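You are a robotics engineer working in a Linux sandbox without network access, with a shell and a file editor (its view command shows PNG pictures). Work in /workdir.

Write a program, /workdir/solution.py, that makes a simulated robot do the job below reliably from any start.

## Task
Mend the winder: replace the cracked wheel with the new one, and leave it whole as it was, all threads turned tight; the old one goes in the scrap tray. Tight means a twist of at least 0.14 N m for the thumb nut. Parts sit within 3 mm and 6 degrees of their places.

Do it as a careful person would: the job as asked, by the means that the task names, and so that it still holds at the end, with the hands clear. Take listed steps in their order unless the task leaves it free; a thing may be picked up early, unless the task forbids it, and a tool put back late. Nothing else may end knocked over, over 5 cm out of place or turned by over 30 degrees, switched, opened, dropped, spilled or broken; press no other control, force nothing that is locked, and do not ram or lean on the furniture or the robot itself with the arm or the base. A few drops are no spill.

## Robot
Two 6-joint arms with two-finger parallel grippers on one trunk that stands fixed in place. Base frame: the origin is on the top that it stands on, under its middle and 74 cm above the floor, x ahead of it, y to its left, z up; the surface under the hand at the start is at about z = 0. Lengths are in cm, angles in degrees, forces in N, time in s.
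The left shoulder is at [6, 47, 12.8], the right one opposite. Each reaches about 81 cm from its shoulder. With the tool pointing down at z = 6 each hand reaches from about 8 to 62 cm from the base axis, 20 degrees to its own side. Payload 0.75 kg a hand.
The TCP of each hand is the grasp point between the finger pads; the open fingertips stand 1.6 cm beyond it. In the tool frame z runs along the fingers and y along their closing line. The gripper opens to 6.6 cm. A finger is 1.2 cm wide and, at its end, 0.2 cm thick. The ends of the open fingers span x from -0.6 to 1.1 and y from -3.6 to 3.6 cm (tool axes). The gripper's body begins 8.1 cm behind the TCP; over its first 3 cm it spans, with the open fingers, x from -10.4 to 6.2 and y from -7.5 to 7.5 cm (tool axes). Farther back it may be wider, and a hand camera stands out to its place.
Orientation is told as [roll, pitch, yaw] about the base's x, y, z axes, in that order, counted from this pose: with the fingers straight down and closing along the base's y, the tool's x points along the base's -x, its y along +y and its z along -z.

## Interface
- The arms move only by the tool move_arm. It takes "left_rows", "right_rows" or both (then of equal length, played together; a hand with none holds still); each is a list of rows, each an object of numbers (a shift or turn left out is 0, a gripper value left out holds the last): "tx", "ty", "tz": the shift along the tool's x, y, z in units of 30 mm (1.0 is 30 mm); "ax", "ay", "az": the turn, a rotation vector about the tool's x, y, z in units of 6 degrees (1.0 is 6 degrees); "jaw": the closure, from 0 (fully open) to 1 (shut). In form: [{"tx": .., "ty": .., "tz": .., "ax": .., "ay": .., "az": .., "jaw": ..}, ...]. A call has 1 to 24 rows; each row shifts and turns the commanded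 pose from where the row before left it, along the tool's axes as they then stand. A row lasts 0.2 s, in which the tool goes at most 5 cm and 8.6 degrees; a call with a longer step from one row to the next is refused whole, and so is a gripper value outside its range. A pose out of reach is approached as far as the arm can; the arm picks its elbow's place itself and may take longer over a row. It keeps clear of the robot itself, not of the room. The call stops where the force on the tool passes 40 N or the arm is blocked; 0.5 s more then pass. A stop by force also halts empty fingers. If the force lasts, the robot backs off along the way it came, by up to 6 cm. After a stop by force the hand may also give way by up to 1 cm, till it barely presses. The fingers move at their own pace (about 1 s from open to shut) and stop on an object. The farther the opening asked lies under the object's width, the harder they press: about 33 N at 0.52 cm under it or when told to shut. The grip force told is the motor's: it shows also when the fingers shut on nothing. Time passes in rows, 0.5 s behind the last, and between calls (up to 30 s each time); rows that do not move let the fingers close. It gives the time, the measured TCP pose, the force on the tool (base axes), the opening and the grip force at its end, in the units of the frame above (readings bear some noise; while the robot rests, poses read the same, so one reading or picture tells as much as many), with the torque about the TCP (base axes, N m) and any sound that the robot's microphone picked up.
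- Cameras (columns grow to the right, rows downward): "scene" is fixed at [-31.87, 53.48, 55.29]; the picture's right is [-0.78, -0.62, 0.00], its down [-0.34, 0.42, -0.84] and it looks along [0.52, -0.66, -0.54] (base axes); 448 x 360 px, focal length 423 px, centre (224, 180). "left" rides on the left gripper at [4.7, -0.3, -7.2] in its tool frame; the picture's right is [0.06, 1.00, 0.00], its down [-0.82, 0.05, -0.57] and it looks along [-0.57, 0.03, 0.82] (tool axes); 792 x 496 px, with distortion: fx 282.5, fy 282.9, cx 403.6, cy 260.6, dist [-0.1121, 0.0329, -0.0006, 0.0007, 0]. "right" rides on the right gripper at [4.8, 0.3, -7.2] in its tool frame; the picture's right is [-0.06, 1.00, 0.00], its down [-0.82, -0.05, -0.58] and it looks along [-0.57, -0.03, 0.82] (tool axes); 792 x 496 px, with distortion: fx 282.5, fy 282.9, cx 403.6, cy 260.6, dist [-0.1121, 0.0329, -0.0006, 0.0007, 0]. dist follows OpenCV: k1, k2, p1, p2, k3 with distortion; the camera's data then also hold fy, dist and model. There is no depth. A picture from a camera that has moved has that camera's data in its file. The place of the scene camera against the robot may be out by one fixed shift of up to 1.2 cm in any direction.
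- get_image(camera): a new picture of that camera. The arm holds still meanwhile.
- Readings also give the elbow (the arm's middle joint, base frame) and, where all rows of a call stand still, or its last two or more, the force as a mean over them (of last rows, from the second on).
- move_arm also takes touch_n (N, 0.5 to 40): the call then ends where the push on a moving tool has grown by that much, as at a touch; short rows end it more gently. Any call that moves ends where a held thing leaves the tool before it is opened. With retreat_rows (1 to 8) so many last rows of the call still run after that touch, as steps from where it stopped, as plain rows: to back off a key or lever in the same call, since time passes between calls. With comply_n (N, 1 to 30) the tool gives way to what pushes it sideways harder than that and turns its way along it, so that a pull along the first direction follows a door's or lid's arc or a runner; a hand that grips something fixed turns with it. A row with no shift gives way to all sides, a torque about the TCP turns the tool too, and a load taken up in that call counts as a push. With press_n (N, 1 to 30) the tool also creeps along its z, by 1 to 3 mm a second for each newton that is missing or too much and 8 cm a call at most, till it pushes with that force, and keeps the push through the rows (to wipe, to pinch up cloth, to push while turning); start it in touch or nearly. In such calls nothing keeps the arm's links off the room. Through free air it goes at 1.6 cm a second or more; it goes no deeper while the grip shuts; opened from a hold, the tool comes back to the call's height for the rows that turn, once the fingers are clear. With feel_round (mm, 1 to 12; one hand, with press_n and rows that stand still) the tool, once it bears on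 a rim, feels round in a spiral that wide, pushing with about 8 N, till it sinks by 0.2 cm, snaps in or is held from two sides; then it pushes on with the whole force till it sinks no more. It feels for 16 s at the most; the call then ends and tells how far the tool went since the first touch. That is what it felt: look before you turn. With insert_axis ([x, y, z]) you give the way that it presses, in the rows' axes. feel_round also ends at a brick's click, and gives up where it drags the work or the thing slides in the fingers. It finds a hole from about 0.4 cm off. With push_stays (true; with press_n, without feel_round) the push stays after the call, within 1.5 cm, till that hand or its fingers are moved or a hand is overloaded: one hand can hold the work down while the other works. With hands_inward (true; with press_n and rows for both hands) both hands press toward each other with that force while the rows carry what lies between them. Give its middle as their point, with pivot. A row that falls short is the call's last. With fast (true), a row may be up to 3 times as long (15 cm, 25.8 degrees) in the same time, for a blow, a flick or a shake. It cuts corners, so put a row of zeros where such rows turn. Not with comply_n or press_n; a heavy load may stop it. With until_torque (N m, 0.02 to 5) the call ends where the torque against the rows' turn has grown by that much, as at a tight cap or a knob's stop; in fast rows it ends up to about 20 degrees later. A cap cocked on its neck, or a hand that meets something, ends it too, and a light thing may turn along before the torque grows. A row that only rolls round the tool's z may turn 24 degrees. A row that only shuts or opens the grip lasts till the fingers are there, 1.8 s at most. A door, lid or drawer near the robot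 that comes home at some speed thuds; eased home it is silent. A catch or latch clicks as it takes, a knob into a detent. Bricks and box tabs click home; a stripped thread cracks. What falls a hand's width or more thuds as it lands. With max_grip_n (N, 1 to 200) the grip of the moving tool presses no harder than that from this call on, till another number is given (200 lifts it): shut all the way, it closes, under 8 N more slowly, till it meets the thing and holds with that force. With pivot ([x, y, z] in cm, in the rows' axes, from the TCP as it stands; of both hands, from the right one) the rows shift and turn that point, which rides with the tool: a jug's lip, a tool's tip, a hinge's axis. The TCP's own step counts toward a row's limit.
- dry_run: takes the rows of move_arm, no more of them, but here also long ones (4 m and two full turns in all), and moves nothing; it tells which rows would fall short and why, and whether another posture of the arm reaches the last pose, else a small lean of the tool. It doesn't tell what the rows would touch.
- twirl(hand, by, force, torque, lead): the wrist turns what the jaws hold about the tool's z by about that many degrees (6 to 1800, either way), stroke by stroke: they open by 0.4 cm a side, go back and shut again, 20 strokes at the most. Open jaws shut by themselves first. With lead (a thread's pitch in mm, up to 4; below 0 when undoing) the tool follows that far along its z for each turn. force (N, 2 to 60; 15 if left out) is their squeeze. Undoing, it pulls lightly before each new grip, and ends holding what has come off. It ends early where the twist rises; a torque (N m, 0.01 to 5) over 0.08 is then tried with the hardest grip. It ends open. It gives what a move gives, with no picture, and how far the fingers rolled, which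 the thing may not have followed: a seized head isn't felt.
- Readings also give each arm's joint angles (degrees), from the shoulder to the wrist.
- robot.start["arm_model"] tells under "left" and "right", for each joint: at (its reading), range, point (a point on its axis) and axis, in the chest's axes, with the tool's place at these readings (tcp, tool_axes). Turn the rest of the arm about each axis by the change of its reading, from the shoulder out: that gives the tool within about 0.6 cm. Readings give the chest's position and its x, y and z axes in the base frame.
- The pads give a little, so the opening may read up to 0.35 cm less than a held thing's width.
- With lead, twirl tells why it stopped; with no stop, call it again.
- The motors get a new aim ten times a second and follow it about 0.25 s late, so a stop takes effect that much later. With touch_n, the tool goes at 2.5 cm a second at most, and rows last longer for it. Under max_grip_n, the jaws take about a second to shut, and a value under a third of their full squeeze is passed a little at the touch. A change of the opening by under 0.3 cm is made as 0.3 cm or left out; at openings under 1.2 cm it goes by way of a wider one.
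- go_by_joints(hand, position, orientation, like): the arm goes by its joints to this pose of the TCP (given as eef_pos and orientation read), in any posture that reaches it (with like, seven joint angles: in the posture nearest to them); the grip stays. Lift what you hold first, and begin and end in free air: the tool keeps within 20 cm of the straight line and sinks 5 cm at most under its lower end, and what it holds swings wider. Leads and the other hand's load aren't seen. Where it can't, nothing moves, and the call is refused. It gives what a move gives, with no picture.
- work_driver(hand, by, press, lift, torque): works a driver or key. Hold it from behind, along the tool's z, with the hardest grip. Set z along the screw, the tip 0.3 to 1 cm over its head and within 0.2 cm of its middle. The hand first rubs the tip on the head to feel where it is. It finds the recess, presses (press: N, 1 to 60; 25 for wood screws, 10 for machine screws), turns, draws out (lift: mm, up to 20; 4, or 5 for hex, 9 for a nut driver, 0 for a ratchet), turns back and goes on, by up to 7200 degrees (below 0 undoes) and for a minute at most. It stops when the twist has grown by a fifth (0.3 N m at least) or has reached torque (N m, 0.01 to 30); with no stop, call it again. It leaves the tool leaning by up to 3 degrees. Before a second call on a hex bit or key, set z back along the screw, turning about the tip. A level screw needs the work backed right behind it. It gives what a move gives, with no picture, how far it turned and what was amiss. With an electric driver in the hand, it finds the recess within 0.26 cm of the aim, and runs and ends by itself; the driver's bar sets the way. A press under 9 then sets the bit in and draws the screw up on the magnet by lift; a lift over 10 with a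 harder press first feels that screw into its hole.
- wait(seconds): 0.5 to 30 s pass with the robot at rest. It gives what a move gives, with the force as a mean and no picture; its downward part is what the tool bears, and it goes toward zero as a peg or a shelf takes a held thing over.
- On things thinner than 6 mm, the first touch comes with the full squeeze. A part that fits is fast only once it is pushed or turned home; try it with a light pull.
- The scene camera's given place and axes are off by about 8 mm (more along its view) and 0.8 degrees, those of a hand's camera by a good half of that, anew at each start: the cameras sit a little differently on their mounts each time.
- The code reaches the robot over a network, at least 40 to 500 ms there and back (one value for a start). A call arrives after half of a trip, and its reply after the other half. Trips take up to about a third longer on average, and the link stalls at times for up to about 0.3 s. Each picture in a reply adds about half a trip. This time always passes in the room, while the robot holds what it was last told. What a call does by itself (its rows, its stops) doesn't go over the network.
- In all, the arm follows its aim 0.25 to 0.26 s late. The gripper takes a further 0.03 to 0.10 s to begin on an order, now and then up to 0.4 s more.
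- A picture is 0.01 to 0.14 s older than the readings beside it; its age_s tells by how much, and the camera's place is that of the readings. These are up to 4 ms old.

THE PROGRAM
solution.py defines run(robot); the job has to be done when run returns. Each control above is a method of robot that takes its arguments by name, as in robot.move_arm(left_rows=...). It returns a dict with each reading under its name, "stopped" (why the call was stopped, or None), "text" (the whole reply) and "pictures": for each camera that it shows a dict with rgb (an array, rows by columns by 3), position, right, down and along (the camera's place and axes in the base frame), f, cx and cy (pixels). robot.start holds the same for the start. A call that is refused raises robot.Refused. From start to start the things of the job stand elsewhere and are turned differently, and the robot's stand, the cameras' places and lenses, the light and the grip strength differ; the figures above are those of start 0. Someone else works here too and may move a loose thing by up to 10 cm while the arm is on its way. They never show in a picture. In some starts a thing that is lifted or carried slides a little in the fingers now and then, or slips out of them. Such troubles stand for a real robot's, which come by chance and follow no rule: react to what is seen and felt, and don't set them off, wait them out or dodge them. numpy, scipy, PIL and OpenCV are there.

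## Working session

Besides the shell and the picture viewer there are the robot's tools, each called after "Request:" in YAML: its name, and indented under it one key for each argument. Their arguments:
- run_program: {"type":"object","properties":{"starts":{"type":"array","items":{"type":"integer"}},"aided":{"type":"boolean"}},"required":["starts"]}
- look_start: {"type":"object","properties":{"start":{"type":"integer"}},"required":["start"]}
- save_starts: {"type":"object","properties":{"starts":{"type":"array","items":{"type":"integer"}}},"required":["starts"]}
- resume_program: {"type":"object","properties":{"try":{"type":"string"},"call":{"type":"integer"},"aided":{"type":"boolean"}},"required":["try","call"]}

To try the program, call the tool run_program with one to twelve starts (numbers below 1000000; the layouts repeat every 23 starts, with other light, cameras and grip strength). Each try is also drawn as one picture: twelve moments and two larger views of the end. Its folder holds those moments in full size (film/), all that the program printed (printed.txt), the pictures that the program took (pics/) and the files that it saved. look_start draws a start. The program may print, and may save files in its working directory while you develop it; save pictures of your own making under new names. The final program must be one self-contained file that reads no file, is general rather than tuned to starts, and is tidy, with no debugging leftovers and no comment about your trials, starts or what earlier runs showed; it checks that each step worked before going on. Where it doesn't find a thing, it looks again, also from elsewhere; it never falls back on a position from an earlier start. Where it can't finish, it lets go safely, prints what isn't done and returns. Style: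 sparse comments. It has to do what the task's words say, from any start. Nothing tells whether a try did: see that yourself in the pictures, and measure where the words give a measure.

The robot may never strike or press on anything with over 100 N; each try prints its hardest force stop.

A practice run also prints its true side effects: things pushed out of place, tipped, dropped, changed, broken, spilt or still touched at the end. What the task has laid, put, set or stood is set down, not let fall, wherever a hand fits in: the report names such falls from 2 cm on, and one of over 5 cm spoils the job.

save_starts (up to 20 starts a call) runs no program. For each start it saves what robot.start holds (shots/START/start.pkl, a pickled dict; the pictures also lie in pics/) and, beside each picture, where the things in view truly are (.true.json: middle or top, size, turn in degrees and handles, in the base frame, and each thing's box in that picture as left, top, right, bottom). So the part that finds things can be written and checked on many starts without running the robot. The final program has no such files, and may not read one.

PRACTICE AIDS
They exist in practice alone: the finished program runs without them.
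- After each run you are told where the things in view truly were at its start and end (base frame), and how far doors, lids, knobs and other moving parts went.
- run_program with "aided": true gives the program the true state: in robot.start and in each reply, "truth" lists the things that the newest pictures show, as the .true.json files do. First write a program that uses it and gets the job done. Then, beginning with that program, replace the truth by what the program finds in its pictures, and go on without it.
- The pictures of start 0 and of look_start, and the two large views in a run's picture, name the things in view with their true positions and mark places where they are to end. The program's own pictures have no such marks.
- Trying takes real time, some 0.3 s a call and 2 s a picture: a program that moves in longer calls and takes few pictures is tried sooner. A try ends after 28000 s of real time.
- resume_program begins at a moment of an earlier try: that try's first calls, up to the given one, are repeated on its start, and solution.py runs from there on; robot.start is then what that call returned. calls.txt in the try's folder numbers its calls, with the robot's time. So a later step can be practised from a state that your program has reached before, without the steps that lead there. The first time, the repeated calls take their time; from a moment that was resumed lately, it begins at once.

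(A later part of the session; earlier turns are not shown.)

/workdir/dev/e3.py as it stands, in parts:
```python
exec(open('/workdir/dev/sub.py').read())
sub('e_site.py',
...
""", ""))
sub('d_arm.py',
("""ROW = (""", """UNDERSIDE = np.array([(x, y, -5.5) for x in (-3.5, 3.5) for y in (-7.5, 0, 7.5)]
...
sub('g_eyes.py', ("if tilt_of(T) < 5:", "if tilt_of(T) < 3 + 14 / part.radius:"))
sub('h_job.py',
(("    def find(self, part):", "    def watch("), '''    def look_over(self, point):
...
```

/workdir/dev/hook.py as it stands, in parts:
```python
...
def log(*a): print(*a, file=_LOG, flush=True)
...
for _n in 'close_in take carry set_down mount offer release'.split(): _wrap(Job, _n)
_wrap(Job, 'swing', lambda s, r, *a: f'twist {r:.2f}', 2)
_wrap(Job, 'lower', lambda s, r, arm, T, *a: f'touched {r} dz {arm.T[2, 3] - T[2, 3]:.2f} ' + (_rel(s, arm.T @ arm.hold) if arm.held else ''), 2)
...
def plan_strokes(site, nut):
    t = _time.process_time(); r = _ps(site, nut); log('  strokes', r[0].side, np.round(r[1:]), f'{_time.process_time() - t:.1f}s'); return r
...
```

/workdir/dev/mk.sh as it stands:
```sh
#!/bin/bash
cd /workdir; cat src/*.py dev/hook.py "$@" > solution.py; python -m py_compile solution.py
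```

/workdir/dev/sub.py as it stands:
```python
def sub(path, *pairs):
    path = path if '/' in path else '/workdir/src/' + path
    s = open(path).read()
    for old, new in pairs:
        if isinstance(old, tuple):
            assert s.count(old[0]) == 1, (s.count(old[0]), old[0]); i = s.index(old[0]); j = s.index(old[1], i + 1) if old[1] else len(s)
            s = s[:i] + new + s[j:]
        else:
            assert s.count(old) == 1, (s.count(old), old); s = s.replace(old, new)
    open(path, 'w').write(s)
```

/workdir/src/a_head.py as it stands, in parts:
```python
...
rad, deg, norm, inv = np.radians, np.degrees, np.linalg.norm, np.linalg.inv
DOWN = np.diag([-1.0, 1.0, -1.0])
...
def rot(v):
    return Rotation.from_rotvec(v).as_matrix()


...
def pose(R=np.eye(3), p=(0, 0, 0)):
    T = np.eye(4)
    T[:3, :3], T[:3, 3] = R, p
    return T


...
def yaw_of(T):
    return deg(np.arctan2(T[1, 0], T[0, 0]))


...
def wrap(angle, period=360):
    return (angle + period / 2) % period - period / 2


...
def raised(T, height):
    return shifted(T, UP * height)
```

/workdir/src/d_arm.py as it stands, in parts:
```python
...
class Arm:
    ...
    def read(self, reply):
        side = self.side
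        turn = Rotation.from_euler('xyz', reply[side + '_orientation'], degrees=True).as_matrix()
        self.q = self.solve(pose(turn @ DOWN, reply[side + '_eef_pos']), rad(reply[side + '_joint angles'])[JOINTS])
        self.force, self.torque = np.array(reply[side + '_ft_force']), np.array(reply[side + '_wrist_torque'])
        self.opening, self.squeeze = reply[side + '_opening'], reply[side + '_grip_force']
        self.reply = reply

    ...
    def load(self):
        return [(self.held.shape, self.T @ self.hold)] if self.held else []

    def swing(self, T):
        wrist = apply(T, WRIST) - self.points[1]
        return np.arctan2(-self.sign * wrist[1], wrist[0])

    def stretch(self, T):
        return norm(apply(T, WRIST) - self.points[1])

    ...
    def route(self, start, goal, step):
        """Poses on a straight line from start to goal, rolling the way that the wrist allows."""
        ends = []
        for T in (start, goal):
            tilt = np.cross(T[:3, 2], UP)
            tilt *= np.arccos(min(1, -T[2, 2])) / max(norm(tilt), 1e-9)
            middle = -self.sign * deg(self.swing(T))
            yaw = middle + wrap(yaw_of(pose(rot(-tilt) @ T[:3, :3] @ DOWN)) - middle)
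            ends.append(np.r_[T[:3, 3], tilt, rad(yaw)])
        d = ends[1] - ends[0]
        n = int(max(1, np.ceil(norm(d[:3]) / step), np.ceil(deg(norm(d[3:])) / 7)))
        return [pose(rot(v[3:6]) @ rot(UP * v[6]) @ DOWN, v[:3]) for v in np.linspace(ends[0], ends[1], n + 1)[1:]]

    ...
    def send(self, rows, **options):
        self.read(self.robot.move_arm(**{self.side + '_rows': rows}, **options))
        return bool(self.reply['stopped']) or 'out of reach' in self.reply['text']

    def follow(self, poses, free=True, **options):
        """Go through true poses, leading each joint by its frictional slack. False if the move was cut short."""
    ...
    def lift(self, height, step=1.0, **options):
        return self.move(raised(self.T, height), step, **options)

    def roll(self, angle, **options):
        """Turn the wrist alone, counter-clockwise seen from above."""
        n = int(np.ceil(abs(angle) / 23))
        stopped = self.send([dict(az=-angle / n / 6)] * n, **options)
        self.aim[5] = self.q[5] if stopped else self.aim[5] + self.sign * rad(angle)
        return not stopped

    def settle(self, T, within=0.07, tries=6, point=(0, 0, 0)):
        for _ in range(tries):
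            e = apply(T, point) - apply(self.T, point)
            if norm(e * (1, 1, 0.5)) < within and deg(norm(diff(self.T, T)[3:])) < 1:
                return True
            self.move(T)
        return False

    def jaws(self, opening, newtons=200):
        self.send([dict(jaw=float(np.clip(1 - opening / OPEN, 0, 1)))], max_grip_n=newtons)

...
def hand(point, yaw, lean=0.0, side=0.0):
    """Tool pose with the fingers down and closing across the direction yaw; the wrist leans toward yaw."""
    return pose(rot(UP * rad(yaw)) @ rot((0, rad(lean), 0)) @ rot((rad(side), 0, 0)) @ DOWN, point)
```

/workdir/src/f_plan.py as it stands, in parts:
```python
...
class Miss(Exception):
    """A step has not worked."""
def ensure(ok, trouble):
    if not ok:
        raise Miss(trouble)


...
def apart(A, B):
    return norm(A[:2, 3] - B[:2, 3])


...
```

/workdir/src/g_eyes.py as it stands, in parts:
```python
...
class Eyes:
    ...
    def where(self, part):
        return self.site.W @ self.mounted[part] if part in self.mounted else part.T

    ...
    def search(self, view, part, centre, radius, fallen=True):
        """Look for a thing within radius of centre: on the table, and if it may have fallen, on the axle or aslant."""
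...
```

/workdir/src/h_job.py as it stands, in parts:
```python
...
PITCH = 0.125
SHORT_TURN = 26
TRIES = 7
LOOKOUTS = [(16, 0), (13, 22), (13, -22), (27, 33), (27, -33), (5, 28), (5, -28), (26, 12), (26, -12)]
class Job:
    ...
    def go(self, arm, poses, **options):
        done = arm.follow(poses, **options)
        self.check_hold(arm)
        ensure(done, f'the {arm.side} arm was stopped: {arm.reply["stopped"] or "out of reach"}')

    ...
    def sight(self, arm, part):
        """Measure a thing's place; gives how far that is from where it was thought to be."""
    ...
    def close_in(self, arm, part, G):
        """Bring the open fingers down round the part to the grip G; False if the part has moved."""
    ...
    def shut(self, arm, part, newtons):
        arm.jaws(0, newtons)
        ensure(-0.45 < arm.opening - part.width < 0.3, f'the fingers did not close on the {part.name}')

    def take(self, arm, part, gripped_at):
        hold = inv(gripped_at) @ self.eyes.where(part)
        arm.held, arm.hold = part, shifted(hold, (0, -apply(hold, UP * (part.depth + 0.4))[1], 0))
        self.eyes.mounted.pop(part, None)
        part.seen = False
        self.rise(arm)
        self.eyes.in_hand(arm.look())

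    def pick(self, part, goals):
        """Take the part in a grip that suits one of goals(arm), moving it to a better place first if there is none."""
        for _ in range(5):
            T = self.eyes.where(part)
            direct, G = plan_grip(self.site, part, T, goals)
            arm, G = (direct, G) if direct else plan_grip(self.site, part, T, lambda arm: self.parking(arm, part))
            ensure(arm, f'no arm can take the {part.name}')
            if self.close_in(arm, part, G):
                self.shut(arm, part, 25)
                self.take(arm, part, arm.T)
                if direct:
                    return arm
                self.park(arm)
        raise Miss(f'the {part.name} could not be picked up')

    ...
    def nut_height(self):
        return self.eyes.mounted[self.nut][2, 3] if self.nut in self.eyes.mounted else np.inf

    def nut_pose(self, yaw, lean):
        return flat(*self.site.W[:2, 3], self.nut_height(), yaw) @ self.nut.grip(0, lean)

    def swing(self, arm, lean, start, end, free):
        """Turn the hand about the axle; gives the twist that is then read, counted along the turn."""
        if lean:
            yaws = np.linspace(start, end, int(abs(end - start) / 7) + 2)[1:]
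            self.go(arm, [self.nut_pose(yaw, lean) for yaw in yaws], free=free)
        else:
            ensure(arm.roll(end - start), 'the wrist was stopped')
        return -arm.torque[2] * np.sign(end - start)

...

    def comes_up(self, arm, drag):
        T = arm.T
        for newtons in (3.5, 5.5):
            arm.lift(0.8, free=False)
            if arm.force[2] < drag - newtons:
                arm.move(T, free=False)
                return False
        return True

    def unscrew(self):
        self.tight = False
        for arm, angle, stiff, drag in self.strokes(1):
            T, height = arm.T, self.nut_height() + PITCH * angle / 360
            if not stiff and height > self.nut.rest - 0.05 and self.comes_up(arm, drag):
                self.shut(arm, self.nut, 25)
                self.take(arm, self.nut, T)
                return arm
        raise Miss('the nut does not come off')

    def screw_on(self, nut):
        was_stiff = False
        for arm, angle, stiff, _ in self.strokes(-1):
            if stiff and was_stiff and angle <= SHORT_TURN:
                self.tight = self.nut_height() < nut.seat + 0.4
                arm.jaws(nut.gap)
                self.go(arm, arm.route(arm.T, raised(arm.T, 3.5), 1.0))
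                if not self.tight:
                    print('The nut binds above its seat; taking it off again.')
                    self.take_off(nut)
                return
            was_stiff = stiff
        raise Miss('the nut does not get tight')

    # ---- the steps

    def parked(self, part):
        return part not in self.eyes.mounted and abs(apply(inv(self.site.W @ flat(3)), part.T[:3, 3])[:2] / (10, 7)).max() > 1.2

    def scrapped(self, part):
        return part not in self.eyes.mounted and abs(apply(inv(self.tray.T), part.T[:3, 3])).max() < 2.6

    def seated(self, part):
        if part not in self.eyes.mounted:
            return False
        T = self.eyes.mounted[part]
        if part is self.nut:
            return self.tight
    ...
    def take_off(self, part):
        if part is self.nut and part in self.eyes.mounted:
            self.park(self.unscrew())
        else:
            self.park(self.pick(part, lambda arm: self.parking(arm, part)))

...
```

```bash
cd /workdir; python3 - <<'E'
import pickle,glob
f=sorted(glob.glob('/workdir/runs/023_start120/v*.pkl'))[-6]
d=pickle.load(open(f,'rb'))
for t in d['truth']:
    if t['name']=='thumb nut' or 'centre' not in t: print(t)
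E
awk '/SCREW_ON/{f=1} /INSPECT/{f=0} f' runs/023_start120/log.txt | grep -v "look\|winder" | sed -E 's/  +/ /g; s/\[ /[/g' | awk '/refit/{sub(/.*True w/,""); print; next} /swing/{next} / op 2/{print}' | tail -48 | cut -c1-110
```

```text
{'name': 'thumb nut', 'centre': [17.2, 6.0, 7.0], 'size': [2.8, 2.8, 1.5], 'yaw': -178.0, 'tilt': 0, 'foot_top_z': [6.3, 7.8]}
{'name': 'scrap tray', 'top': [14.1, 25.7, 0.4], 'size': [12.4, 12.4], 'yaw': -108.0}
 [792] l [17.54 5.76 8.37] [0.1 9.2 17.2] F [-1.8 6.2 -1.8] Mz 0.12 op 2.7 33.3 
 [794] l [17.57 5.67 8.36] [-0.1 9.1 -5.2] F [-1.6 4.6 -2.6] Mz 0.18 op 2.7 32.5 
 [795] l [17.52 5.54 8.34] [0.2 9.2 -27.9] F [-2.2 7.3 -1.7] Mz 0.12 op 2.7 33.0 
 [797] l [17.45 5.45 8.36] [0. 9.2 -50.7] F [-0.9 6.8 -1.7] Mz 0.1 op 2.7 32.9 
[-0. -0.01 6.43] [0. 0. -80.1] TRUEw [-0.01 -0.04 6.4 ] yaw -157 tilt 0
 [805] l [17.2 5.9 8.27] [0.2 9. 84.5] F [-0.6 1.1 2.3] Mz 0.05 op 2.7 33.7 
 [806] l [17.3 5.9 8.27] [0.2 9. 62. ] F [-2.9 4.8 -3.5] Mz 0.1 op 2.7 33.3 
 [808] l [17.38 5.81 8.25] [0.6 9.2 39.8] F [-1.3 4.4 -2.9] Mz 0.12 op 2.7 33.4 
 [810] l [17.43 5.74 8.28] [0.1 9.1 17.1] F [-2.3 4. -1.6] Mz 0.15 op 2.7 33.0 
 [811] l [17.43 5.66 8.26] [0.2 9.3 -5.4] F [-1.6 6.8 -3.3] Mz 0.18 op 2.7 32.5 
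 [813] l [17.39 5.57 8.26] [0.2 9.1 -27.8] F [-2.2 5.4 -4.2] Mz 0.17 op 2.7 33.2 
 [814] l [17.34 5.48 8.24] [0. 9.3 -50.5] F [-1. 5.9 -3.2] Mz 0.11 op 2.7 32.8 
[0. -0.01 6.39] [0. 0. -80.1] TRUEw [-0.01 -0.04 6.3 ] yaw 67 tilt 0
 [823] l [17.23 6.03 8.31] [0.1 9. 84.1] F [0.1 2.4 3.1] Mz 0.06 op 2.7 32.9 
 [824] l [17.36 6. 8.3 ] [0.3 9.1 62.1] F [-1.9 5.6 0.6] Mz 0.11 op 2.7 33.2 
 [826] l [17.49 5.89 8.3 ] [0.3 9.2 39.7] F [-3.1 7.1 0.3] Mz 0.04 op 2.7 33.1 
 [827] l [17.57 5.77 8.27] [0.3 9. 17.2] F [-2.4 6.7 -1.1] Mz 0.16 op 2.7 33.5 
 [829] l [17.58 5.64 8.28] [0.2 9.1 -5.1] F [-0.8 5.3 -2.2] Mz 0.17 op 2.7 32.9 
 [830] l [17.53 5.51 8.24] [-0.1 9.2 -27.8] F [-1.1 5.8 -3.2] Mz 0.14 op 2.7 32.8 
 [832] l [17.44 5.39 8.25] [-0.1 9.2 -50.4] F [-1.2 5.6 -2.8] Mz 0.16 op 2.7 33.3 
[-0. -0.01 6.34] [0. 0. -80.1] TRUEw [-0.01 -0.04 6.3 ] yaw -67 tilt 0
 [842] l [17.25 5.92 8.35] [-0.1 8.9 84.5] F [-0.9 -0.2 -2. ] Mz -0.03 op 2.7 33.1 
 [844] l [17.32 5.91 8.32] [0.3 9.2 62.5] F [-2.1 6.4 0.4] Mz 0.33 op 2.7 32.9 
[-0. -0.01 6.32] [0. 0. -80.1] TRUEw [-0.01 -0.04 6.3 ] yaw -89 tilt 0
 [851] l [17.24 6.18 8.17] [0.1 8.5 84.2] F [-0.1 3.1 -1. ] Mz 0.09 op 2.67 33.0 
 [853] l [17.37 5.98 8.17] [0.4 9. 62.4] F [-2.3 7.1 0.1] Mz 0.22 op 2.7 32.7 
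 [854] l [17.52 5.94 8.14] [0. 9.1 39.8] F [-3.6 7.8 -0.1] Mz 0.2 op 2.7 33.3 
 [856] l [17.52 5.79 8.14] [0.3 9.2 17.2] F [-3.2 9.2 0.6] Mz 0.37 op 2.7 33.6 
[-0. -0. 6.33] [0. 0. -80.1] TRUEw [-0.01 -0.04 6.3 ] yaw -93 tilt 0
 [862] l [17.23 5.97 8.37] [0. 8.9 84.8] F [0.9 -0.7 2.5] Mz -0.07 op 2.7 32.9 
 [864] l [17.35 5.93 8.31] [0.2 9.1 62.3] F [-2.7 7.1 1.2] Mz 0.27 op 2.7 33.3 
 [865] l [17.49 5.91 8.25] [0.2 9.3 39.8] F [-2.2 6.8 0.1] Mz 0.19 op 2.7 32.8 
 [867] l [17.48 5.75 8.24] [0.5 9.3 17.4] F [-3.7 9.1 1.3] Mz 0.34 op 2.7 32.9 
[-0.01 -0. 6.33] [0. 0. -80.1] TRUEw [-0.01 -0.04 6.3 ] yaw -93 tilt 0
 [872] l [17.22 5.91 8.41] [-0. 9.2 84. ] F [3.2 -8.1 -0.6] Mz -0.06 op 2.7 33.0 
 [874] l [17.32 5.92 8.36] [0.3 9. 62.4] F [-4.2 6.9 1.1] Mz 0.22 op 2.7 32.8 
 [875] l [17.42 5.85 8.31] [0.1 9.2 39.9] F [-3. 6.7 1.6] Mz 0.24 op 2.7 32.3 
 [877] l [17.55 5.78 8.27] [0.3 9.2 17.8] F [-2.9 7.5 0.8] Mz 0.27 op 2.7 32.9 
 [878] l [17.6 5.63 8.23] [0.1 9. -5.1] F [-1.7 7.7 0.2] Mz 0.24 op 2.7 33.2 
 [880] l [17.49 5.51 8.2 ] [-0.1 9. -27.6] F [-1.2 6.4 -1. ] Mz 0.33 op 2.7 33.2 
[-0. 0. 6.34] [0. 0. -80.1] TRUEw [-0.01 -0.04 6.3 ] yaw -93 tilt 0
 [887] l [17.22 5.86 8.38] [-0.2 9.3 84.2] F [2.9 -8.8 -0.6] Mz -0.07 op 2.7 33.8 
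 [888] l [17.32 5.89 8.34] [0.2 9.2 62.6] F [-1.9 5.3 1.4] Mz 0.27 op 2.7 33.1 
 [890] l [17.45 5.85 8.3 ] [0.3 8.8 40.2] F [-2.9 7.5 0.6] Mz 0.22 op 2.7 32.4 
 [891] l [17.58 5.79 8.25] [0.4 9.2 17.9] F [-3. 8.1 0.3] Mz 0.3 op 2.7 33.2 
[-0. 0. 6.32] [0. 0. -80.1] TRUEw [-0.01 -0.04 6.3 ] yaw -93 tilt 0
 [900] l [17.27 5.98 8.36] [0. 9. 84.5] F [2.3 -3.7 -0.3] Mz -0.1 op 2.7 33.2 
 [901] l [17.37 5.93 8.35] [0. 9.1 62.4] F [-2.3 8.7 -0.2] Mz 0.3 op 2.7 32.8 
```

```bash
cd /workdir; ls dev; grep -l "resume\|restore" dev/*.py | tr '\n' ' '; grep -n " 84[0-4]\.[0-9] s\| 90[0-3]\.[0-9] s" runs/023_start120/calls.txt; grep -n "look" runs/023_start120/log.txt | tail -8; grep -n "strokes" runs/023_start120/log.txt;  grep -n "strokes" runs/023_start117/log.txt; tail -22 runs/023_start117/calls.txt | tr '\n' ';'
```

```text
ba0.py
base0.py
base1.py
cal_f.py
cal_k.py
cal_p.py
cal_w.py
cams.pkl
e1.py
e2.py
e3.py
e4.py
e5.py
e6.py
e7.py
e8.py
f1.py
f2.py
f3.py
f4.py
hook.py
lay.py
lay2.py
lay3.py
ld.py
lg.sh
lib.py
lib2.py
ls15.py
mk.sh
mont.py
mounts.pkl
nutlog.py
ov.py
ppar.pkl
pull.py
q1.py
q2.py
q3.py
s1.py
show.py
stat.py
stiff.py
sub.py
t1.py
t2.py
t3.py
t4.py
t5.py
t6.py
t7.py
tmpw.py
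track.py
tw.py
wobs.pkl
x_dry.py
dev/lib2.py dev/q1.py dev/t3.py dev/t4.py dev/t5.py 511:511 840.1 s move_arm
512:512 841.0 s move_arm
513:513 842.1 s move_arm
514:514 843.6 s move_arm
515:515 844.7 s move_arm
556:556 901.1 s move_arm
557:557 902.1 s move_arm
558:558 903.6 s move_arm
899:    look 104 left
913:    look 105 left
930:    look 106 left
943:    look 107 left
957:    look 108 left
959:    look 109 left
964:    look 110 left
966:    look 111 left
26:  strokes left [  9. -51.  84.] 1.1s
612:  strokes left [  9. -51.  84.] 1.0s
26:  strokes left [   0. -228.   52.] 0.3s
504:  strokes left [   0. -228.   52.] 0.2s
363 567.3 s move_arm;364 568.5 s move_arm;365 569.7 s move_arm;366 570.9 s move_arm;367 572.1 s move_arm;368 573.3 s move_arm;369 575.9 s move_arm;370 576.2 s get_image;371 577.7 s move_arm;372 578.7 s move_arm;373 579.7 s move_arm;374 580.9 s move_arm;375 582.1 s move_arm;376 583.3 s move_arm;377 585.0 s move_arm;378 586.5 s move_arm;379 586.9 s get_image;380 587.7 s get_image;381 590.1 s move_arm;382 590.5 s get_image;383 595.4 s get_image;384 597.7 s move_arm;
```

```bash
cd /workdir; cat > solution.py <<'E'
import numpy as np
def run(robot):
    S = 'right'
    def mv(rows, **k): return robot.move_arm(**{S + '_rows': rows}, **k)
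    def nut():
        t = [t for t in robot.get_image(camera=S)['truth'] if t['name'] == 'thumb nut']
        return t[0]['yaw']
    def trial(thr, grip, n=6, az=0.7):
        a = mv([dict(jaw=1.0 if grip else 0.41)], max_grip_n=grip or 200)
        r = mv([dict(az=az)] * n, **({'until_torque': thr} if thr else {}))
        d = (a[S + '_orientation'][2] - r[S + '_orientation'][2] + 180) % 360 - 180
        s = mv([{}] * 4)
        print(thr, grip, 'turn %.1f' % d, 'Mz', r[S + '_wrist_torque'][2], s[S + '_wrist_torque'][2], (r['stopped'] or '')[:110], 'nut', nut())
        mv([dict(jaw=0.41)])
        mv([dict(az=-d / 6 / 3)] * 3)
    print(robot.start[S + '_opening'], nut())
    for thr in (0.02, 0.05, 0.1): trial(thr, 0)
    for thr in (0.06, 0.1, 0.14, 0.18, 0.22, 0.26, 0.3, 0.4): trial(thr, 200)
    for thr in (0.14, 0.18, 0.22): trial(thr, 200, 12)
    for tq in (0.14, 0.2, 0.3):
        r = robot.twirl(hand=S, by=60, torque=tq)
        print('twirl', tq, [l for l in r['text'].split('\n') if not l.startswith(('left_', 'right_', 'chest', 't:'))], nut())
E
grep -n "\[58[0-5]\]" runs/023_start117/log.txt | cut -c1-130
```

```text
652:      [580] l [19.84  1.15  8.35] [-0.3  0.5 51.7] F [ 3.  -9.   0.2] Mz 0.09 op 3.88 0.0 
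653:      [581] l [19.76  1.28  8.36] [ 0.   0.3 51.5] F [-0.6  2.2  0.8] Mz 0.11 op 2.69 33.6 
654:      [582] l [19.38  1.13  8.35] [-0.1  0.5 26.8] F [-1.5 -3.6  0.3] Mz 0.3 op 2.66 33.2 
656:      [583] l [19.51  1.2   8.38] [-0.2  0.3 26.1] F [-0.7 -0.4 -2.1] Mz 0.13 op 3.85 0.0 
657:      [585] l [19.47  1.31 11.84] [ 0.3  0.3 26.1] F [ 0.  -0.5 -4.2] Mz -0.05 op 3.85 0.0 
```

Request:
resume_program:
  try: "023_start117"
  call: 374
  aided: true

```text
start 117: the program ran to its end; ended at 719 s after 91 calls; force stops 0; side effects: winder nut is still touched; picture: runs/026_start117/film.png
truly, at the start (base frame, cm): bobbin winder middle [18.5, -1.8, 3.8], turned -108.0 degrees; new wheel middle [13.3, -30.4, 2.5], turned 159.0 degrees; bearing bridge middle [19.4, 1.1, 4.1], turned -108.0 degrees; crank middle [19.6, 1.6, 7.2], turned -108.0 degrees; thumb nut middle [19.4, 1.1, 7.0], turned -108.0 degrees; cracked wheel middle [19.4, 1.1, 3.5], turned -108.0 degrees; scrap tray top [17.1, 20.5, 0.4], turned -106.0 degrees; winder leaflet middle [42.8, -3.5, 13.3], turned -90.0 degrees; scrap tray middle [17.1, 20.5, 1.3], turned -106.0 degrees; spare wheel board middle [18.5, -31.2, 1.0], turned -106.0 degrees
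truly, at the end (base frame, cm): bobbin winder middle [18.5, -1.8, 3.8], turned -108.0 degrees; new wheel middle [19.4, 1.1, 3.5], turned 112.0 degrees; bearing bridge middle [19.5, 1.1, 4.1], turned -108.0 degrees; crank middle [19.6, 1.6, 7.2], turned -108.0 degrees; cracked wheel middle [16.9, 20.8, 2.1], turned -110.0 degrees; scrap tray top [17.1, 20.5, 0.4], turned -106.0 degrees; scrap tray middle [17.1, 20.5, 1.3], turned -106.0 degrees; winder leaflet middle [42.8, -3.5, 13.3], turned -90.0 degrees; spare wheel board middle [18.5, -31.2, 1.0], turned -106.0 degrees
3.84 -93.0
0.02 0 turn 25.0 Mz 0.05 0.1  nut -93.0
0.05 0 turn 24.6 Mz 0.09 0.11  nut -93.0
0.1 0 turn 25.1 Mz 0.08 0.12  nut -93.0
0.06 200 turn 25.1 Mz 0.09 0.13  nut -93.0
0.1 200 turn 25.1 Mz 0.09 0.1  nut -93.0
0.14 200 turn 24.5 Mz 0.08 0.09  nut -93.0
0.18 200 turn 25.0 Mz 0.08 0.09  nut -93.0
0.22 200 turn 25.0 Mz 0.06 0.07  nut -93.0
0.26 200 turn 25.3 Mz 0.09 0.08  nut -93.0
0.3 200 turn 25.0 Mz 0.1 0.11  nut -93.0
0.4 200 turn 24.8 Mz 0.07 0.06  nut -93.0
0.14 200 turn 50.2 Mz 0.11 0.08  nut -93.0
0.18 200 turn 50.4 Mz 0.08 0.12  nut -93.0
0.22 200 turn 50.0 Mz 0.05 0.07  nut -93.0
twirl 0.14 ['fingers rolled: 0.0', 'strokes: 0', 'stopped: the jaws are shut, and hold nothing'] -93.0
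twirl 0.2 ['fingers rolled: 0.0', 'strokes: 0', 'stopped: the jaws are shut, and hold nothing'] -93.0
twirl 0.3 ['fingers rolled: 0.0', 'strokes: 0', 'stopped: the jaws are shut, and hold nothing'] -93.0
```

```bash
cd /workdir; sed -i "s/S = 'right'/S = 'left'/" solution.py
```

```text
(no output)
```

Request:
resume_program:
  try: "023_start117"
  call: 374
  aided: true

```text
start 117: the program ran to its end; ended at 749 s after 91 calls; force stops 0; side effects: winder crank is still touched; winder nut is still touched; picture: runs/027_start117/film.png
truly, at the start (base frame, cm): bobbin winder middle [18.5, -1.8, 3.8], turned -108.0 degrees; new wheel middle [13.3, -30.4, 2.5], turned 159.0 degrees; bearing bridge middle [19.4, 1.1, 4.1], turned -108.0 degrees; crank middle [19.6, 1.6, 7.2], turned -108.0 degrees; thumb nut middle [19.4, 1.1, 7.0], turned -108.0 degrees; cracked wheel middle [19.4, 1.1, 3.5], turned -108.0 degrees; scrap tray top [17.1, 20.5, 0.4], turned -106.0 degrees; winder leaflet middle [42.8, -3.5, 13.3], turned -90.0 degrees; scrap tray middle [17.1, 20.5, 1.3], turned -106.0 degrees; spare wheel board middle [18.5, -31.2, 1.0], turned -106.0 degrees
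truly, at the end (base frame, cm): bobbin winder middle [18.5, -1.8, 3.8], turned -108.0 degrees; new wheel middle [19.4, 1.0, 3.5], turned 112.0 degrees; bearing bridge middle [19.5, 1.1, 4.1], turned -108.0 degrees; crank middle [19.6, 1.6, 7.2], turned -108.0 degrees; thumb nut middle [19.4, 1.1, 7.0], turned -102.0 degrees; cracked wheel middle [16.9, 20.8, 2.1], turned -110.0 degrees; scrap tray top [17.1, 20.5, 0.4], turned -106.0 degrees; scrap tray middle [17.1, 20.5, 1.3], turned -106.0 degrees; winder leaflet middle [42.8, -3.5, 13.3], turned -90.0 degrees; spare wheel board middle [18.5, -31.2, 1.0], turned -106.0 degrees
2.69 -93.0
0.02 0 turn 24.8 Mz 0.1 0.06  nut -93.0
0.05 0 turn 24.6 Mz 0.07 0.05  nut -93.0
0.1 0 turn 24.8 Mz 0.11 0.09  nut -93.0
0.06 200 turn 1.8 Mz -0.27 -0.24 stopped in row 3 (left hand): the torque grew by the amount asked; the commanded pose is now the measured one nut -96.0
0.1 200 turn 1.9 Mz -0.32 -0.3 stopped in row 3 (left hand): the torque grew by the amount asked; the commanded pose is now the measured one nut -99.0
0.14 200 turn 5.7 Mz -0.34 -0.23 stopped in row 3 (left hand): the torque grew by the amount asked; the commanded pose is now the measured one nut -102.0
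0.18 200 turn 5.1 Mz -0.32 -0.28 stopped in row 3 (left hand): the torque grew by the amount asked; the commanded pose is now the measured one nut -101.0
0.22 200 turn 7.6 Mz -0.32 -0.33 stopped in row 3 (left hand): the torque grew by the amount asked; the commanded pose is now the measured one nut -102.0
0.26 200 turn 8.7 Mz -0.27 -0.2 stopped in row 3 (left hand): the torque grew by the amount asked; the commanded pose is now the measured one nut -102.0
0.3 200 turn 10.1 Mz -0.23 -0.18 stopped in row 4 (left hand): the torque grew by the amount asked; the commanded pose is now the measured one nut -102.0
0.4 200 turn 24.4 Mz 0.28 0.24  nut -102.0
0.14 200 turn 5.0 Mz -0.35 -0.31 stopped in row 3 (left hand): the torque grew by the amount asked; the commanded pose is now the measured one nut -101.0
0.18 200 turn 8.2 Mz -0.26 -0.3 stopped in row 3 (left hand): the torque grew by the amount asked; the commanded pose is now the measured one nut -102.0
0.22 200 turn 9.4 Mz -0.3 -0.23 stopped in row 3 (left hand): the torque grew by the amount asked; the commanded pose is now the measured one nut -102.0
twirl 0.14 ['fingers rolled: 20.0', 'strokes: 2', 'stopped: the twist at the wrist rose to the torque asked for'] -102.0
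twirl 0.2 ['fingers rolled: 36.0', 'strokes: 2', 'stopped: the twist at the wrist rose to the torque asked for'] -102.0
twirl 0.3 ['fingers rolled: 28.0', 'strokes: 1', 'stopped: the grip shut on nothing'] -102.0
```

```bash
cd /workdir; cat > dev/e4.py <<'E'
exec(open('/workdir/dev/sub.py').read())
sub('d_arm.py',
(("    def roll(self, angle", "    def settle("), '''    def roll(self, angle, **options):
        """Turn the wrist alone, counter-clockwise seen from above."""
        n = min(24, 1 + int(abs(angle) / 7))
        stopped = self.send([dict(az=-angle / n / 6)] * n, **options)
        self.aim = self.q.copy() if stopped else self.aim + np.eye(6)[5] * self.sign * rad(angle)
        return not stopped

'''),
("""    def stretch(self, T):""", '''    def heading(self, T, R):
        """The yaw of the attitude R, counted from the middle of the wrist's range at T."""
        middle = -self.sign * deg(self.swing(T))
        return middle + wrap(yaw_of(R @ DOWN) - middle)

    def stretch(self, T):'''),
("""            middle = -self.sign * deg(self.swing(T))
            yaw = middle + wrap(yaw_of(pose(rot(-tilt) @ T[:3, :3] @ DOWN)) - middle)
            ends.append(np.r_[T[:3, 3], tilt, rad(yaw)])
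""", """            ends.append(np.r_[T[:3, 3], tilt, rad(self.heading(T, rot(-tilt) @ T[:3, :3]))])
"""))
sub('h_job.py',
("SHORT_TURN = 26\n", "SHORT_TURN = 30\nSNUG, TIGHT = 0.06, 0.18\nLIGHT_GRIP, CARRYING_GRIP, HARD_GRIP = 15, 25, 200\n"),
("self.shut(arm, part, 25)", "self.shut(arm, part, CARRYING_GRIP)"),
(("    def swing(self, arm, lean", "    def comes_up"), '''    def swing(self, arm, lean, goal, **options):
        """Turn the hand about the axle to the yaw goal; False if the nut's twist stopped it."""
        yaw = arm.heading(arm.T, arm.T[:3, :3])
        if lean:
            yaws = np.linspace(yaw, goal, int(abs(goal - yaw) / 7) + 2)[1:]
            done = arm.follow([self.nut_pose(yaw, lean) for yaw in yaws], free=arm.squeeze < 3, **options)
        else:
            done = arm.roll(goal - yaw, **options)
        ensure(done or 'torque' in str(arm.reply['stopped']), 'the hand was stopped at the nut')
        return done

    def stroke(self, arm, lean, start, end, newtons, **options):
        """Take a new grip on the nut at the yaw start and turn it to end; False if its twist stopped the hand."""
        nut = self.nut
        arm.jaws(nut.gap)
        self.swing(arm, lean, start)
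        self.sight(arm, nut)
        ensure(nut in self.eyes.mounted, 'the nut is not on the axle')
        ensure(apart(arm.T, self.nut_pose(start, lean)) < 1, 'the hand has caught on something')
        arm.settle(self.nut_pose(start, lean), 0.08, 3)
        self.shut(arm, nut, newtons)
        done = self.swing(arm, lean, end, **options)
        ensure(arm.opening > nut.width - 0.45, 'the fingers came off the nut')
        return done

    def reach_nut(self, arm, lean, yaw):
        ensure(self.close_in(arm, self.nut, inv(self.eyes.where(self.nut)) @ self.nut_pose(yaw, lean)), 'the nut has moved')

'''),
("""    def comes_up(self, arm, drag):
""", """    def comes_up(self, arm, drag):
        \"\"\"Pull lightly at the held nut; drag is the force that a free lift shows.\"\"\"
"""),
(("    def unscrew(self):", "    # ---- the steps"), '''    def unscrew(self):
        nut, self.tight = self.nut, False
        arm, lean, start, end = plan_strokes(self.site, nut)
        self.reach_nut(arm, lean, end)
        arm.lift(0.8)
        drag, free = arm.force[2], False
        for _ in range(int(9 * 360 / (end - start)) + 12):
            if not free:
                self.stroke(arm, lean, start, start + SHORT_TURN, HARD_GRIP)
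            free = self.stroke(arm, lean, start, end, LIGHT_GRIP, until_torque=SNUG)
            T, height = arm.T, self.nut_height() + PITCH * (end - start) / 360
            if free and height > nut.rest - 0.05 and self.comes_up(arm, drag):
                self.shut(arm, nut, CARRYING_GRIP)
                self.take(arm, nut, T)
                return arm
        raise Miss('the nut does not come off')

    def screw_on(self, nut):
        arm, lean, end, start = plan_strokes(self.site, nut)
        self.reach_nut(arm, lean, start)
        for _ in range(int(9 * 360 / (start - end)) + 12):
            if not (self.stroke(arm, lean, start, end, LIGHT_GRIP, until_torque=SNUG)
                    or self.stroke(arm, lean, start, start - SHORT_TURN, HARD_GRIP, until_torque=TIGHT)):
                break
        else:
            raise Miss('the nut does not get tight')
        binds = self.nut_height() > nut.seat + 0.4
        if not binds:
            # After a stop on torque the hand springs back a little, so the last stroke runs through.
            self.tight = self.stroke(arm, lean, start, start - SHORT_TURN, HARD_GRIP)
        arm.jaws(nut.gap)
        self.go(arm, arm.route(arm.T, raised(arm.T, 3.5), 1.0))
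        if binds:
            print('The nut binds above its seat; taking it off again.')
            self.take_off(nut)

'''))
E
python3 dev/e4.py; sed -i "s/_wrap(Job, 'swing', lambda s, r, \*a: f'twist {r:.2f}', 2)/_wrap(Job, 'stroke', lambda s, r, arm, lean, start, *a: f'done {r} turned {arm.heading(arm.T, arm.T[:3, :3]) - start:.0f} Mz {arm.torque[2]}', 2)/" dev/hook.py; grep -n stroke dev/hook.py | cut -c1-120; sh dev/mk.sh
cat > dev/tw.py <<'E'
import sys,glob,re
for d in sorted(glob.glob(f'/workdir/runs/{sys.argv[1]}_*')):
    out=[];y=''
    for l in open(d+'/log.txt'):
        if l.startswith('SCREW_ON'): out.append('\n     ON')
        if 'comes_up' in l: out.append('pull'+l.split()[3][0])
        m=re.search(r'thumb nut.*TRUEw \[[^\]]*\] yaw (\S+)',l)
        if m: y=m[1]
        m=re.match(r'  stroke \w+ \S+ \S+ \S+ (\S+) .*done (\w+) turned (\S+)',l)
        if m: out.append('.' if m[2]=='True' and m[1]=='15.0' else f"{'H' if m[1]=='200.0' else 'L'}{'' if m[2]=='True' else '!'+m[3]}@{y}")
        m=re.search(r'crank.*TRUEw \[[^\]]*\] yaw (\S+)',l)
    print(d[-3:],' '.join(out).replace('. ','.'))
E
```

```text
63:_wrap(Job, 'stroke', lambda s, r, arm, lean, start, *a: f'done {r} turned {arm.heading(arm.T, arm.T[:3, :3]) - start:
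68:_pg, _ps = plan_grip, plan_strokes
71:def plan_strokes(site, nut):
72:    t = _time.process_time(); r = _ps(site, nut); log('  strokes', r[0].side, np.round(r[1:]), f'{_time.process_time(
```

Request:
run_program:
  starts: [112,122,119,120,117,116]
  aided: true

```text
start 112: the program ran to its end; ended at 895 s after 517 calls; force stops 0; side effects: none; picture: runs/028_start112/film.png
truly, at the start (base frame, cm): bobbin winder middle [15.7, -3.1, 3.8], turned -68.0 degrees; new wheel middle [13.7, -31.9, 2.5], turned 44.0 degrees; bearing bridge middle [14.6, -0.3, 4.1], turned -68.0 degrees; crank middle [14.4, 0.2, 7.2], turned -68.0 degrees; thumb nut middle [14.6, -0.3, 7.0], turned -68.0 degrees; cracked wheel middle [14.6, -0.3, 3.5], turned -68.0 degrees; scrap tray top [12.3, 22.4, 0.4], turned -108.0 degrees; winder leaflet middle [40.8, -2.2, 13.3], turned -81.0 degrees; spare wheel board middle [17.2, -25.7, 1.0], turned -72.0 degrees; scrap tray middle [12.3, 22.4, 1.3], turned -108.0 degrees
truly, at the end (base frame, cm): bobbin winder middle [15.6, -2.8, 3.8], turned -69.0 degrees; new wheel middle [14.5, -0.1, 3.5], turned 33.0 degrees; bearing bridge middle [14.4, 0.0, 4.1], turned -69.0 degrees; crank middle [14.3, 0.5, 7.2], turned -69.0 degrees; thumb nut middle [14.5, 0.0, 7.0], turned -120.0 degrees; cracked wheel middle [12.2, 22.7, 2.1], turned -100.0 degrees; scrap tray top [12.3, 22.4, 0.4], turned -108.0 degrees; spare wheel board middle [17.2, -25.7, 1.0], turned -72.0 degrees; scrap tray middle [12.3, 22.4, 1.3], turned -108.0 degrees; winder leaflet middle [40.8, -2.2, 13.3], turned -81.0 degrees; folded teal t-shirt middle [30.6, 72.6, 3.0], turned -89.0 degrees
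The winder is mended and the cracked wheel is in the scrap tray.

start 122: the program ran to its end; ended at 949 s after 447 calls; force stops 0; side effects: none; picture: runs/028_start122/film.png
truly, at the start (base frame, cm): bobbin winder middle [17.1, -8.1, 3.8], turned -72.0 degrees; new wheel middle [14.5, -34.2, 2.4], turned 77.0 degrees; bearing bridge middle [16.2, -5.3, 4.1], turned -72.0 degrees; crank middle [16.1, -4.8, 7.2], turned -72.0 degrees; thumb nut middle [16.2, -5.3, 7.0], turned -72.0 degrees; cracked wheel middle [16.2, -5.3, 3.5], turned -72.0 degrees; scrap tray top [21.1, 16.1, 0.4], turned -106.0 degrees; winder leaflet middle [43.9, -4.0, 13.3], turned -100.0 degrees; scrap tray middle [21.1, 16.1, 1.3], turned -106.0 degrees; spare wheel board middle [21.5, -28.8, 1.0], turned -95.0 degrees
truly, at the end (base frame, cm): bobbin winder middle [17.1, -8.1, 3.8], turned -72.0 degrees; new wheel middle [16.2, -5.2, 3.5], turned 34.0 degrees; bearing bridge middle [16.2, -5.3, 4.1], turned -72.0 degrees; crank middle [16.0, -4.8, 7.2], turned -71.0 degrees; thumb nut middle [16.2, -5.3, 7.0], turned -105.0 degrees; cracked wheel middle [20.9, 16.3, 2.1], turned -128.0 degrees; scrap tray top [21.1, 16.1, 0.4], turned -106.0 degrees; spare wheel board middle [21.5, -28.8, 1.0], turned -95.0 degrees; scrap tray middle [21.1, 16.1, 1.3], turned -106.0 degrees; winder leaflet middle [43.9, -4.0, 13.3], turned -100.0 degrees; folded teal t-shirt middle [30.6, 72.6, 3.0], turned -89.0 degrees; folded teal t-shirt middle [31.2, 73.2, 1.0], turned -91.0 degrees
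The winder is mended and the cracked wheel is in the scrap tray.

start 119: the program ran to its end; ended at 1070 s after 633 calls; force stops 0; side effects: none; picture: runs/028_start119/film.png
truly, at the start (base frame, cm): bobbin winder middle [13.0, 0.2, 3.8], turned -86.0 degrees; new wheel middle [15.0, -24.4, 2.5], turned 163.0 degrees; bearing bridge middle [12.8, 3.2, 4.1], turned -86.0 degrees; crank middle [12.8, 3.7, 7.2], turned -86.0 degrees; thumb nut middle [12.8, 3.2, 7.0], turned -86.0 degrees; cracked wheel middle [12.8, 3.2, 3.5], turned -86.0 degrees; scrap tray top [17.9, 27.9, 0.4], turned -121.0 degrees; winder leaflet middle [43.4, -4.6, 13.3], turned -85.0 degrees; scrap tray middle [17.9, 27.9, 1.3], turned -121.0 degrees; spare wheel board middle [19.5, -22.8, 1.0], turned -102.0 degrees
truly, at the end (base frame, cm): bobbin winder middle [13.0, 0.7, 3.8], turned -86.0 degrees; new wheel middle [12.8, 3.7, 3.5], turned 147.0 degrees; bearing bridge middle [12.8, 3.7, 4.1], turned -86.0 degrees; crank middle [12.7, 4.3, 7.2], turned -86.0 degrees; thumb nut middle [12.8, 3.7, 7.0], turned -73.0 degrees; cracked wheel middle [17.7, 28.1, 2.1], turned -101.0 degrees; scrap tray top [17.9, 27.9, 0.4], turned -121.0 degrees; scrap tray middle [17.9, 27.9, 1.3], turned -121.0 degrees; spare wheel board middle [19.5, -22.8, 1.0], turned -102.0 degrees; winder leaflet middle [43.4, -4.6, 13.3], turned -85.0 degrees
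The winder is mended and the cracked wheel is in the scrap tray.

start 120: the program ran to its end; ended at 960 s after 531 calls; force stops 0; side effects: none; picture: runs/028_start120/film.png
truly, at the start (base frame, cm): bobbin winder middle [17.5, 3.0, 3.8], turned -85.0 degrees; new wheel middle [19.1, -24.7, 2.5], turned -63.0 degrees; bearing bridge middle [17.2, 6.0, 4.1], turned -85.0 degrees; crank middle [17.2, 6.5, 7.2], turned -85.0 degrees; thumb nut middle [17.2, 6.0, 7.0], turned -85.0 degrees; cracked wheel middle [17.2, 6.0, 3.5], turned -85.0 degrees; scrap tray top [14.1, 25.7, 0.4], turned -108.0 degrees; winder leaflet middle [39.0, -2.5, 13.3], turned -88.0 degrees; spare wheel board middle [15.7, -18.8, 1.0], turned -103.0 degrees; scrap tray middle [14.1, 25.7, 1.3], turned -108.0 degrees
truly, at the end (base frame, cm): bobbin winder middle [17.4, 3.3, 3.8], turned -85.0 degrees; new wheel middle [17.1, 6.3, 3.5], turned -116.0 degrees; bearing bridge middle [17.1, 6.4, 4.1], turned -84.0 degrees; crank middle [17.1, 6.8, 7.2], turned -85.0 degrees; thumb nut middle [17.1, 6.3, 7.0], turned -103.0 degrees; cracked wheel middle [14.2, 26.0, 2.1], turned -60.0 degrees; scrap tray top [14.1, 25.7, 0.4], turned -108.0 degrees; scrap tray middle [14.1, 25.7, 1.3], turned -108.0 degrees; spare wheel board middle [15.7, -18.8, 1.0], turned -103.0 degrees; winder leaflet middle [39.0, -2.5, 13.3], turned -88.0 degrees
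Trying again: the cracked wheel slipped out
The winder is mended and the cracked wheel is in the scrap tray.

start 117: the program ran to its end; ended at 719 s after 404 calls; force stops 0; side effects: none; picture: runs/028_start117/film.png
truly, at the start (base frame, cm): bobbin winder middle [18.5, -1.8, 3.8], turned -108.0 degrees; new wheel middle [13.3, -30.4, 2.5], turned 159.0 degrees; bearing bridge middle [19.4, 1.1, 4.1], turned -108.0 degrees; crank middle [19.6, 1.6, 7.2], turned -108.0 degrees; thumb nut middle [19.4, 1.1, 7.0], turned -108.0 degrees; cracked wheel middle [19.4, 1.1, 3.5], turned -108.0 degrees; scrap tray top [17.1, 20.5, 0.4], turned -106.0 degrees; winder leaflet middle [42.8, -3.5, 13.3], turned -90.0 degrees; scrap tray middle [17.1, 20.5, 1.3], turned -106.0 degrees; spare wheel board middle [18.5, -31.2, 1.0], turned -106.0 degrees
truly, at the end (base frame, cm): bobbin winder middle [18.5, -1.7, 3.8], turned -108.0 degrees; new wheel middle [19.4, 1.2, 3.5], turned 141.0 degrees; bearing bridge middle [19.3, 1.3, 4.1], turned -108.0 degrees; crank middle [19.6, 1.7, 7.2], turned -108.0 degrees; thumb nut middle [19.4, 1.2, 7.0], turned -66.0 degrees; cracked wheel middle [17.4, 20.8, 2.1], turned -109.0 degrees; scrap tray top [17.1, 20.5, 0.4], turned -106.0 degrees; spare wheel board middle [18.5, -31.2, 1.0], turned -106.0 degrees; scrap tray middle [17.1, 20.5, 1.3], turned -106.0 degrees; winder leaflet middle [42.8, -3.5, 13.3], turned -90.0 degrees; folded teal t-shirt middle [30.6, 72.6, 3.0], turned -89.0 degrees; folded teal t-shirt middle [31.2, 73.2, 1.0], turned -91.0 degrees
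The winder is mended and the cracked wheel is in the scrap tray.

start 116: the program ran to its end; ended at 938 s after 512 calls; force stops 0; side effects: none; picture: runs/028_start116/film.png
truly, at the start (base frame, cm): bobbin winder middle [14.8, 2.6, 3.8], turned -101.0 degrees; new wheel middle [18.9, -15.8, 2.5], turned 39.0 degrees; bearing bridge middle [15.4, 5.5, 4.1], turned -101.0 degrees; crank middle [15.5, 6.0, 7.2], turned -101.0 degrees; thumb nut middle [15.4, 5.5, 7.0], turned -101.0 degrees; cracked wheel middle [15.4, 5.5, 3.5], turned -101.0 degrees; scrap tray top [15.4, 24.7, 0.4], turned -91.0 degrees; winder leaflet middle [39.0, -0.7, 13.3], turned -93.0 degrees; scrap tray middle [15.4, 24.7, 1.3], turned -91.0 degrees; spare wheel board middle [13.2, -19.2, 1.0], turned -99.0 degrees
truly, at the end (base frame, cm): bobbin winder middle [14.8, 3.2, 3.8], turned -100.0 degrees; new wheel middle [15.3, 6.1, 3.5], turned 69.0 degrees; bearing bridge middle [15.3, 6.1, 4.1], turned -100.0 degrees; crank middle [15.4, 6.7, 7.2], turned -100.0 degrees; thumb nut middle [15.3, 6.1, 7.0], turned -77.0 degrees; cracked wheel middle [15.2, 24.9, 2.1], turned -110.0 degrees; scrap tray top [15.4, 24.7, 0.4], turned -91.0 degrees; scrap tray middle [15.4, 24.7, 1.3], turned -91.0 degrees; spare wheel board middle [13.2, -19.2, 1.0], turned -99.0 degrees; winder leaflet middle [39.0, -0.7, 13.3], turned -93.0 degrees
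Trying again: the nut has moved
The winder is mended and the cracked wheel is in the scrap tray.
```

```bash
cd /workdir; python3 dev/tw.py 028
```

```text
112 H@0 ...............pullF .pullF .pullF .pullF .pullT 
     ON ..................L!-112@81 H!-26@-29 H@-51
116 H@0 L!6@18 H@20 ............pullF .pullF .pullF .pullF .pullT 
     ON ...............L!-73@116 H!-23@43 H@23
117 H@-0 .......pullF .pullT 
     ON .......L!-207@-109 H!-17@55 H@42
119 H@-0 ..........................pullF .pullF .pullF .pullF .pullF .pullF .pullF .pullF .pullT 
     ON ............................L!-61@95 H!-24@35 H@13
120 H@-0 ......L!25@110 H@134 ........pullF .pullF .pullT 
     ON ..........L!-92@93 H@1 .....L!-23@22 H!-18@-1 H@-15
122 H@0 .............pullF .pullF .pullT 
     ON ..............L!-144@108 H!-6@-23 H@-25
```

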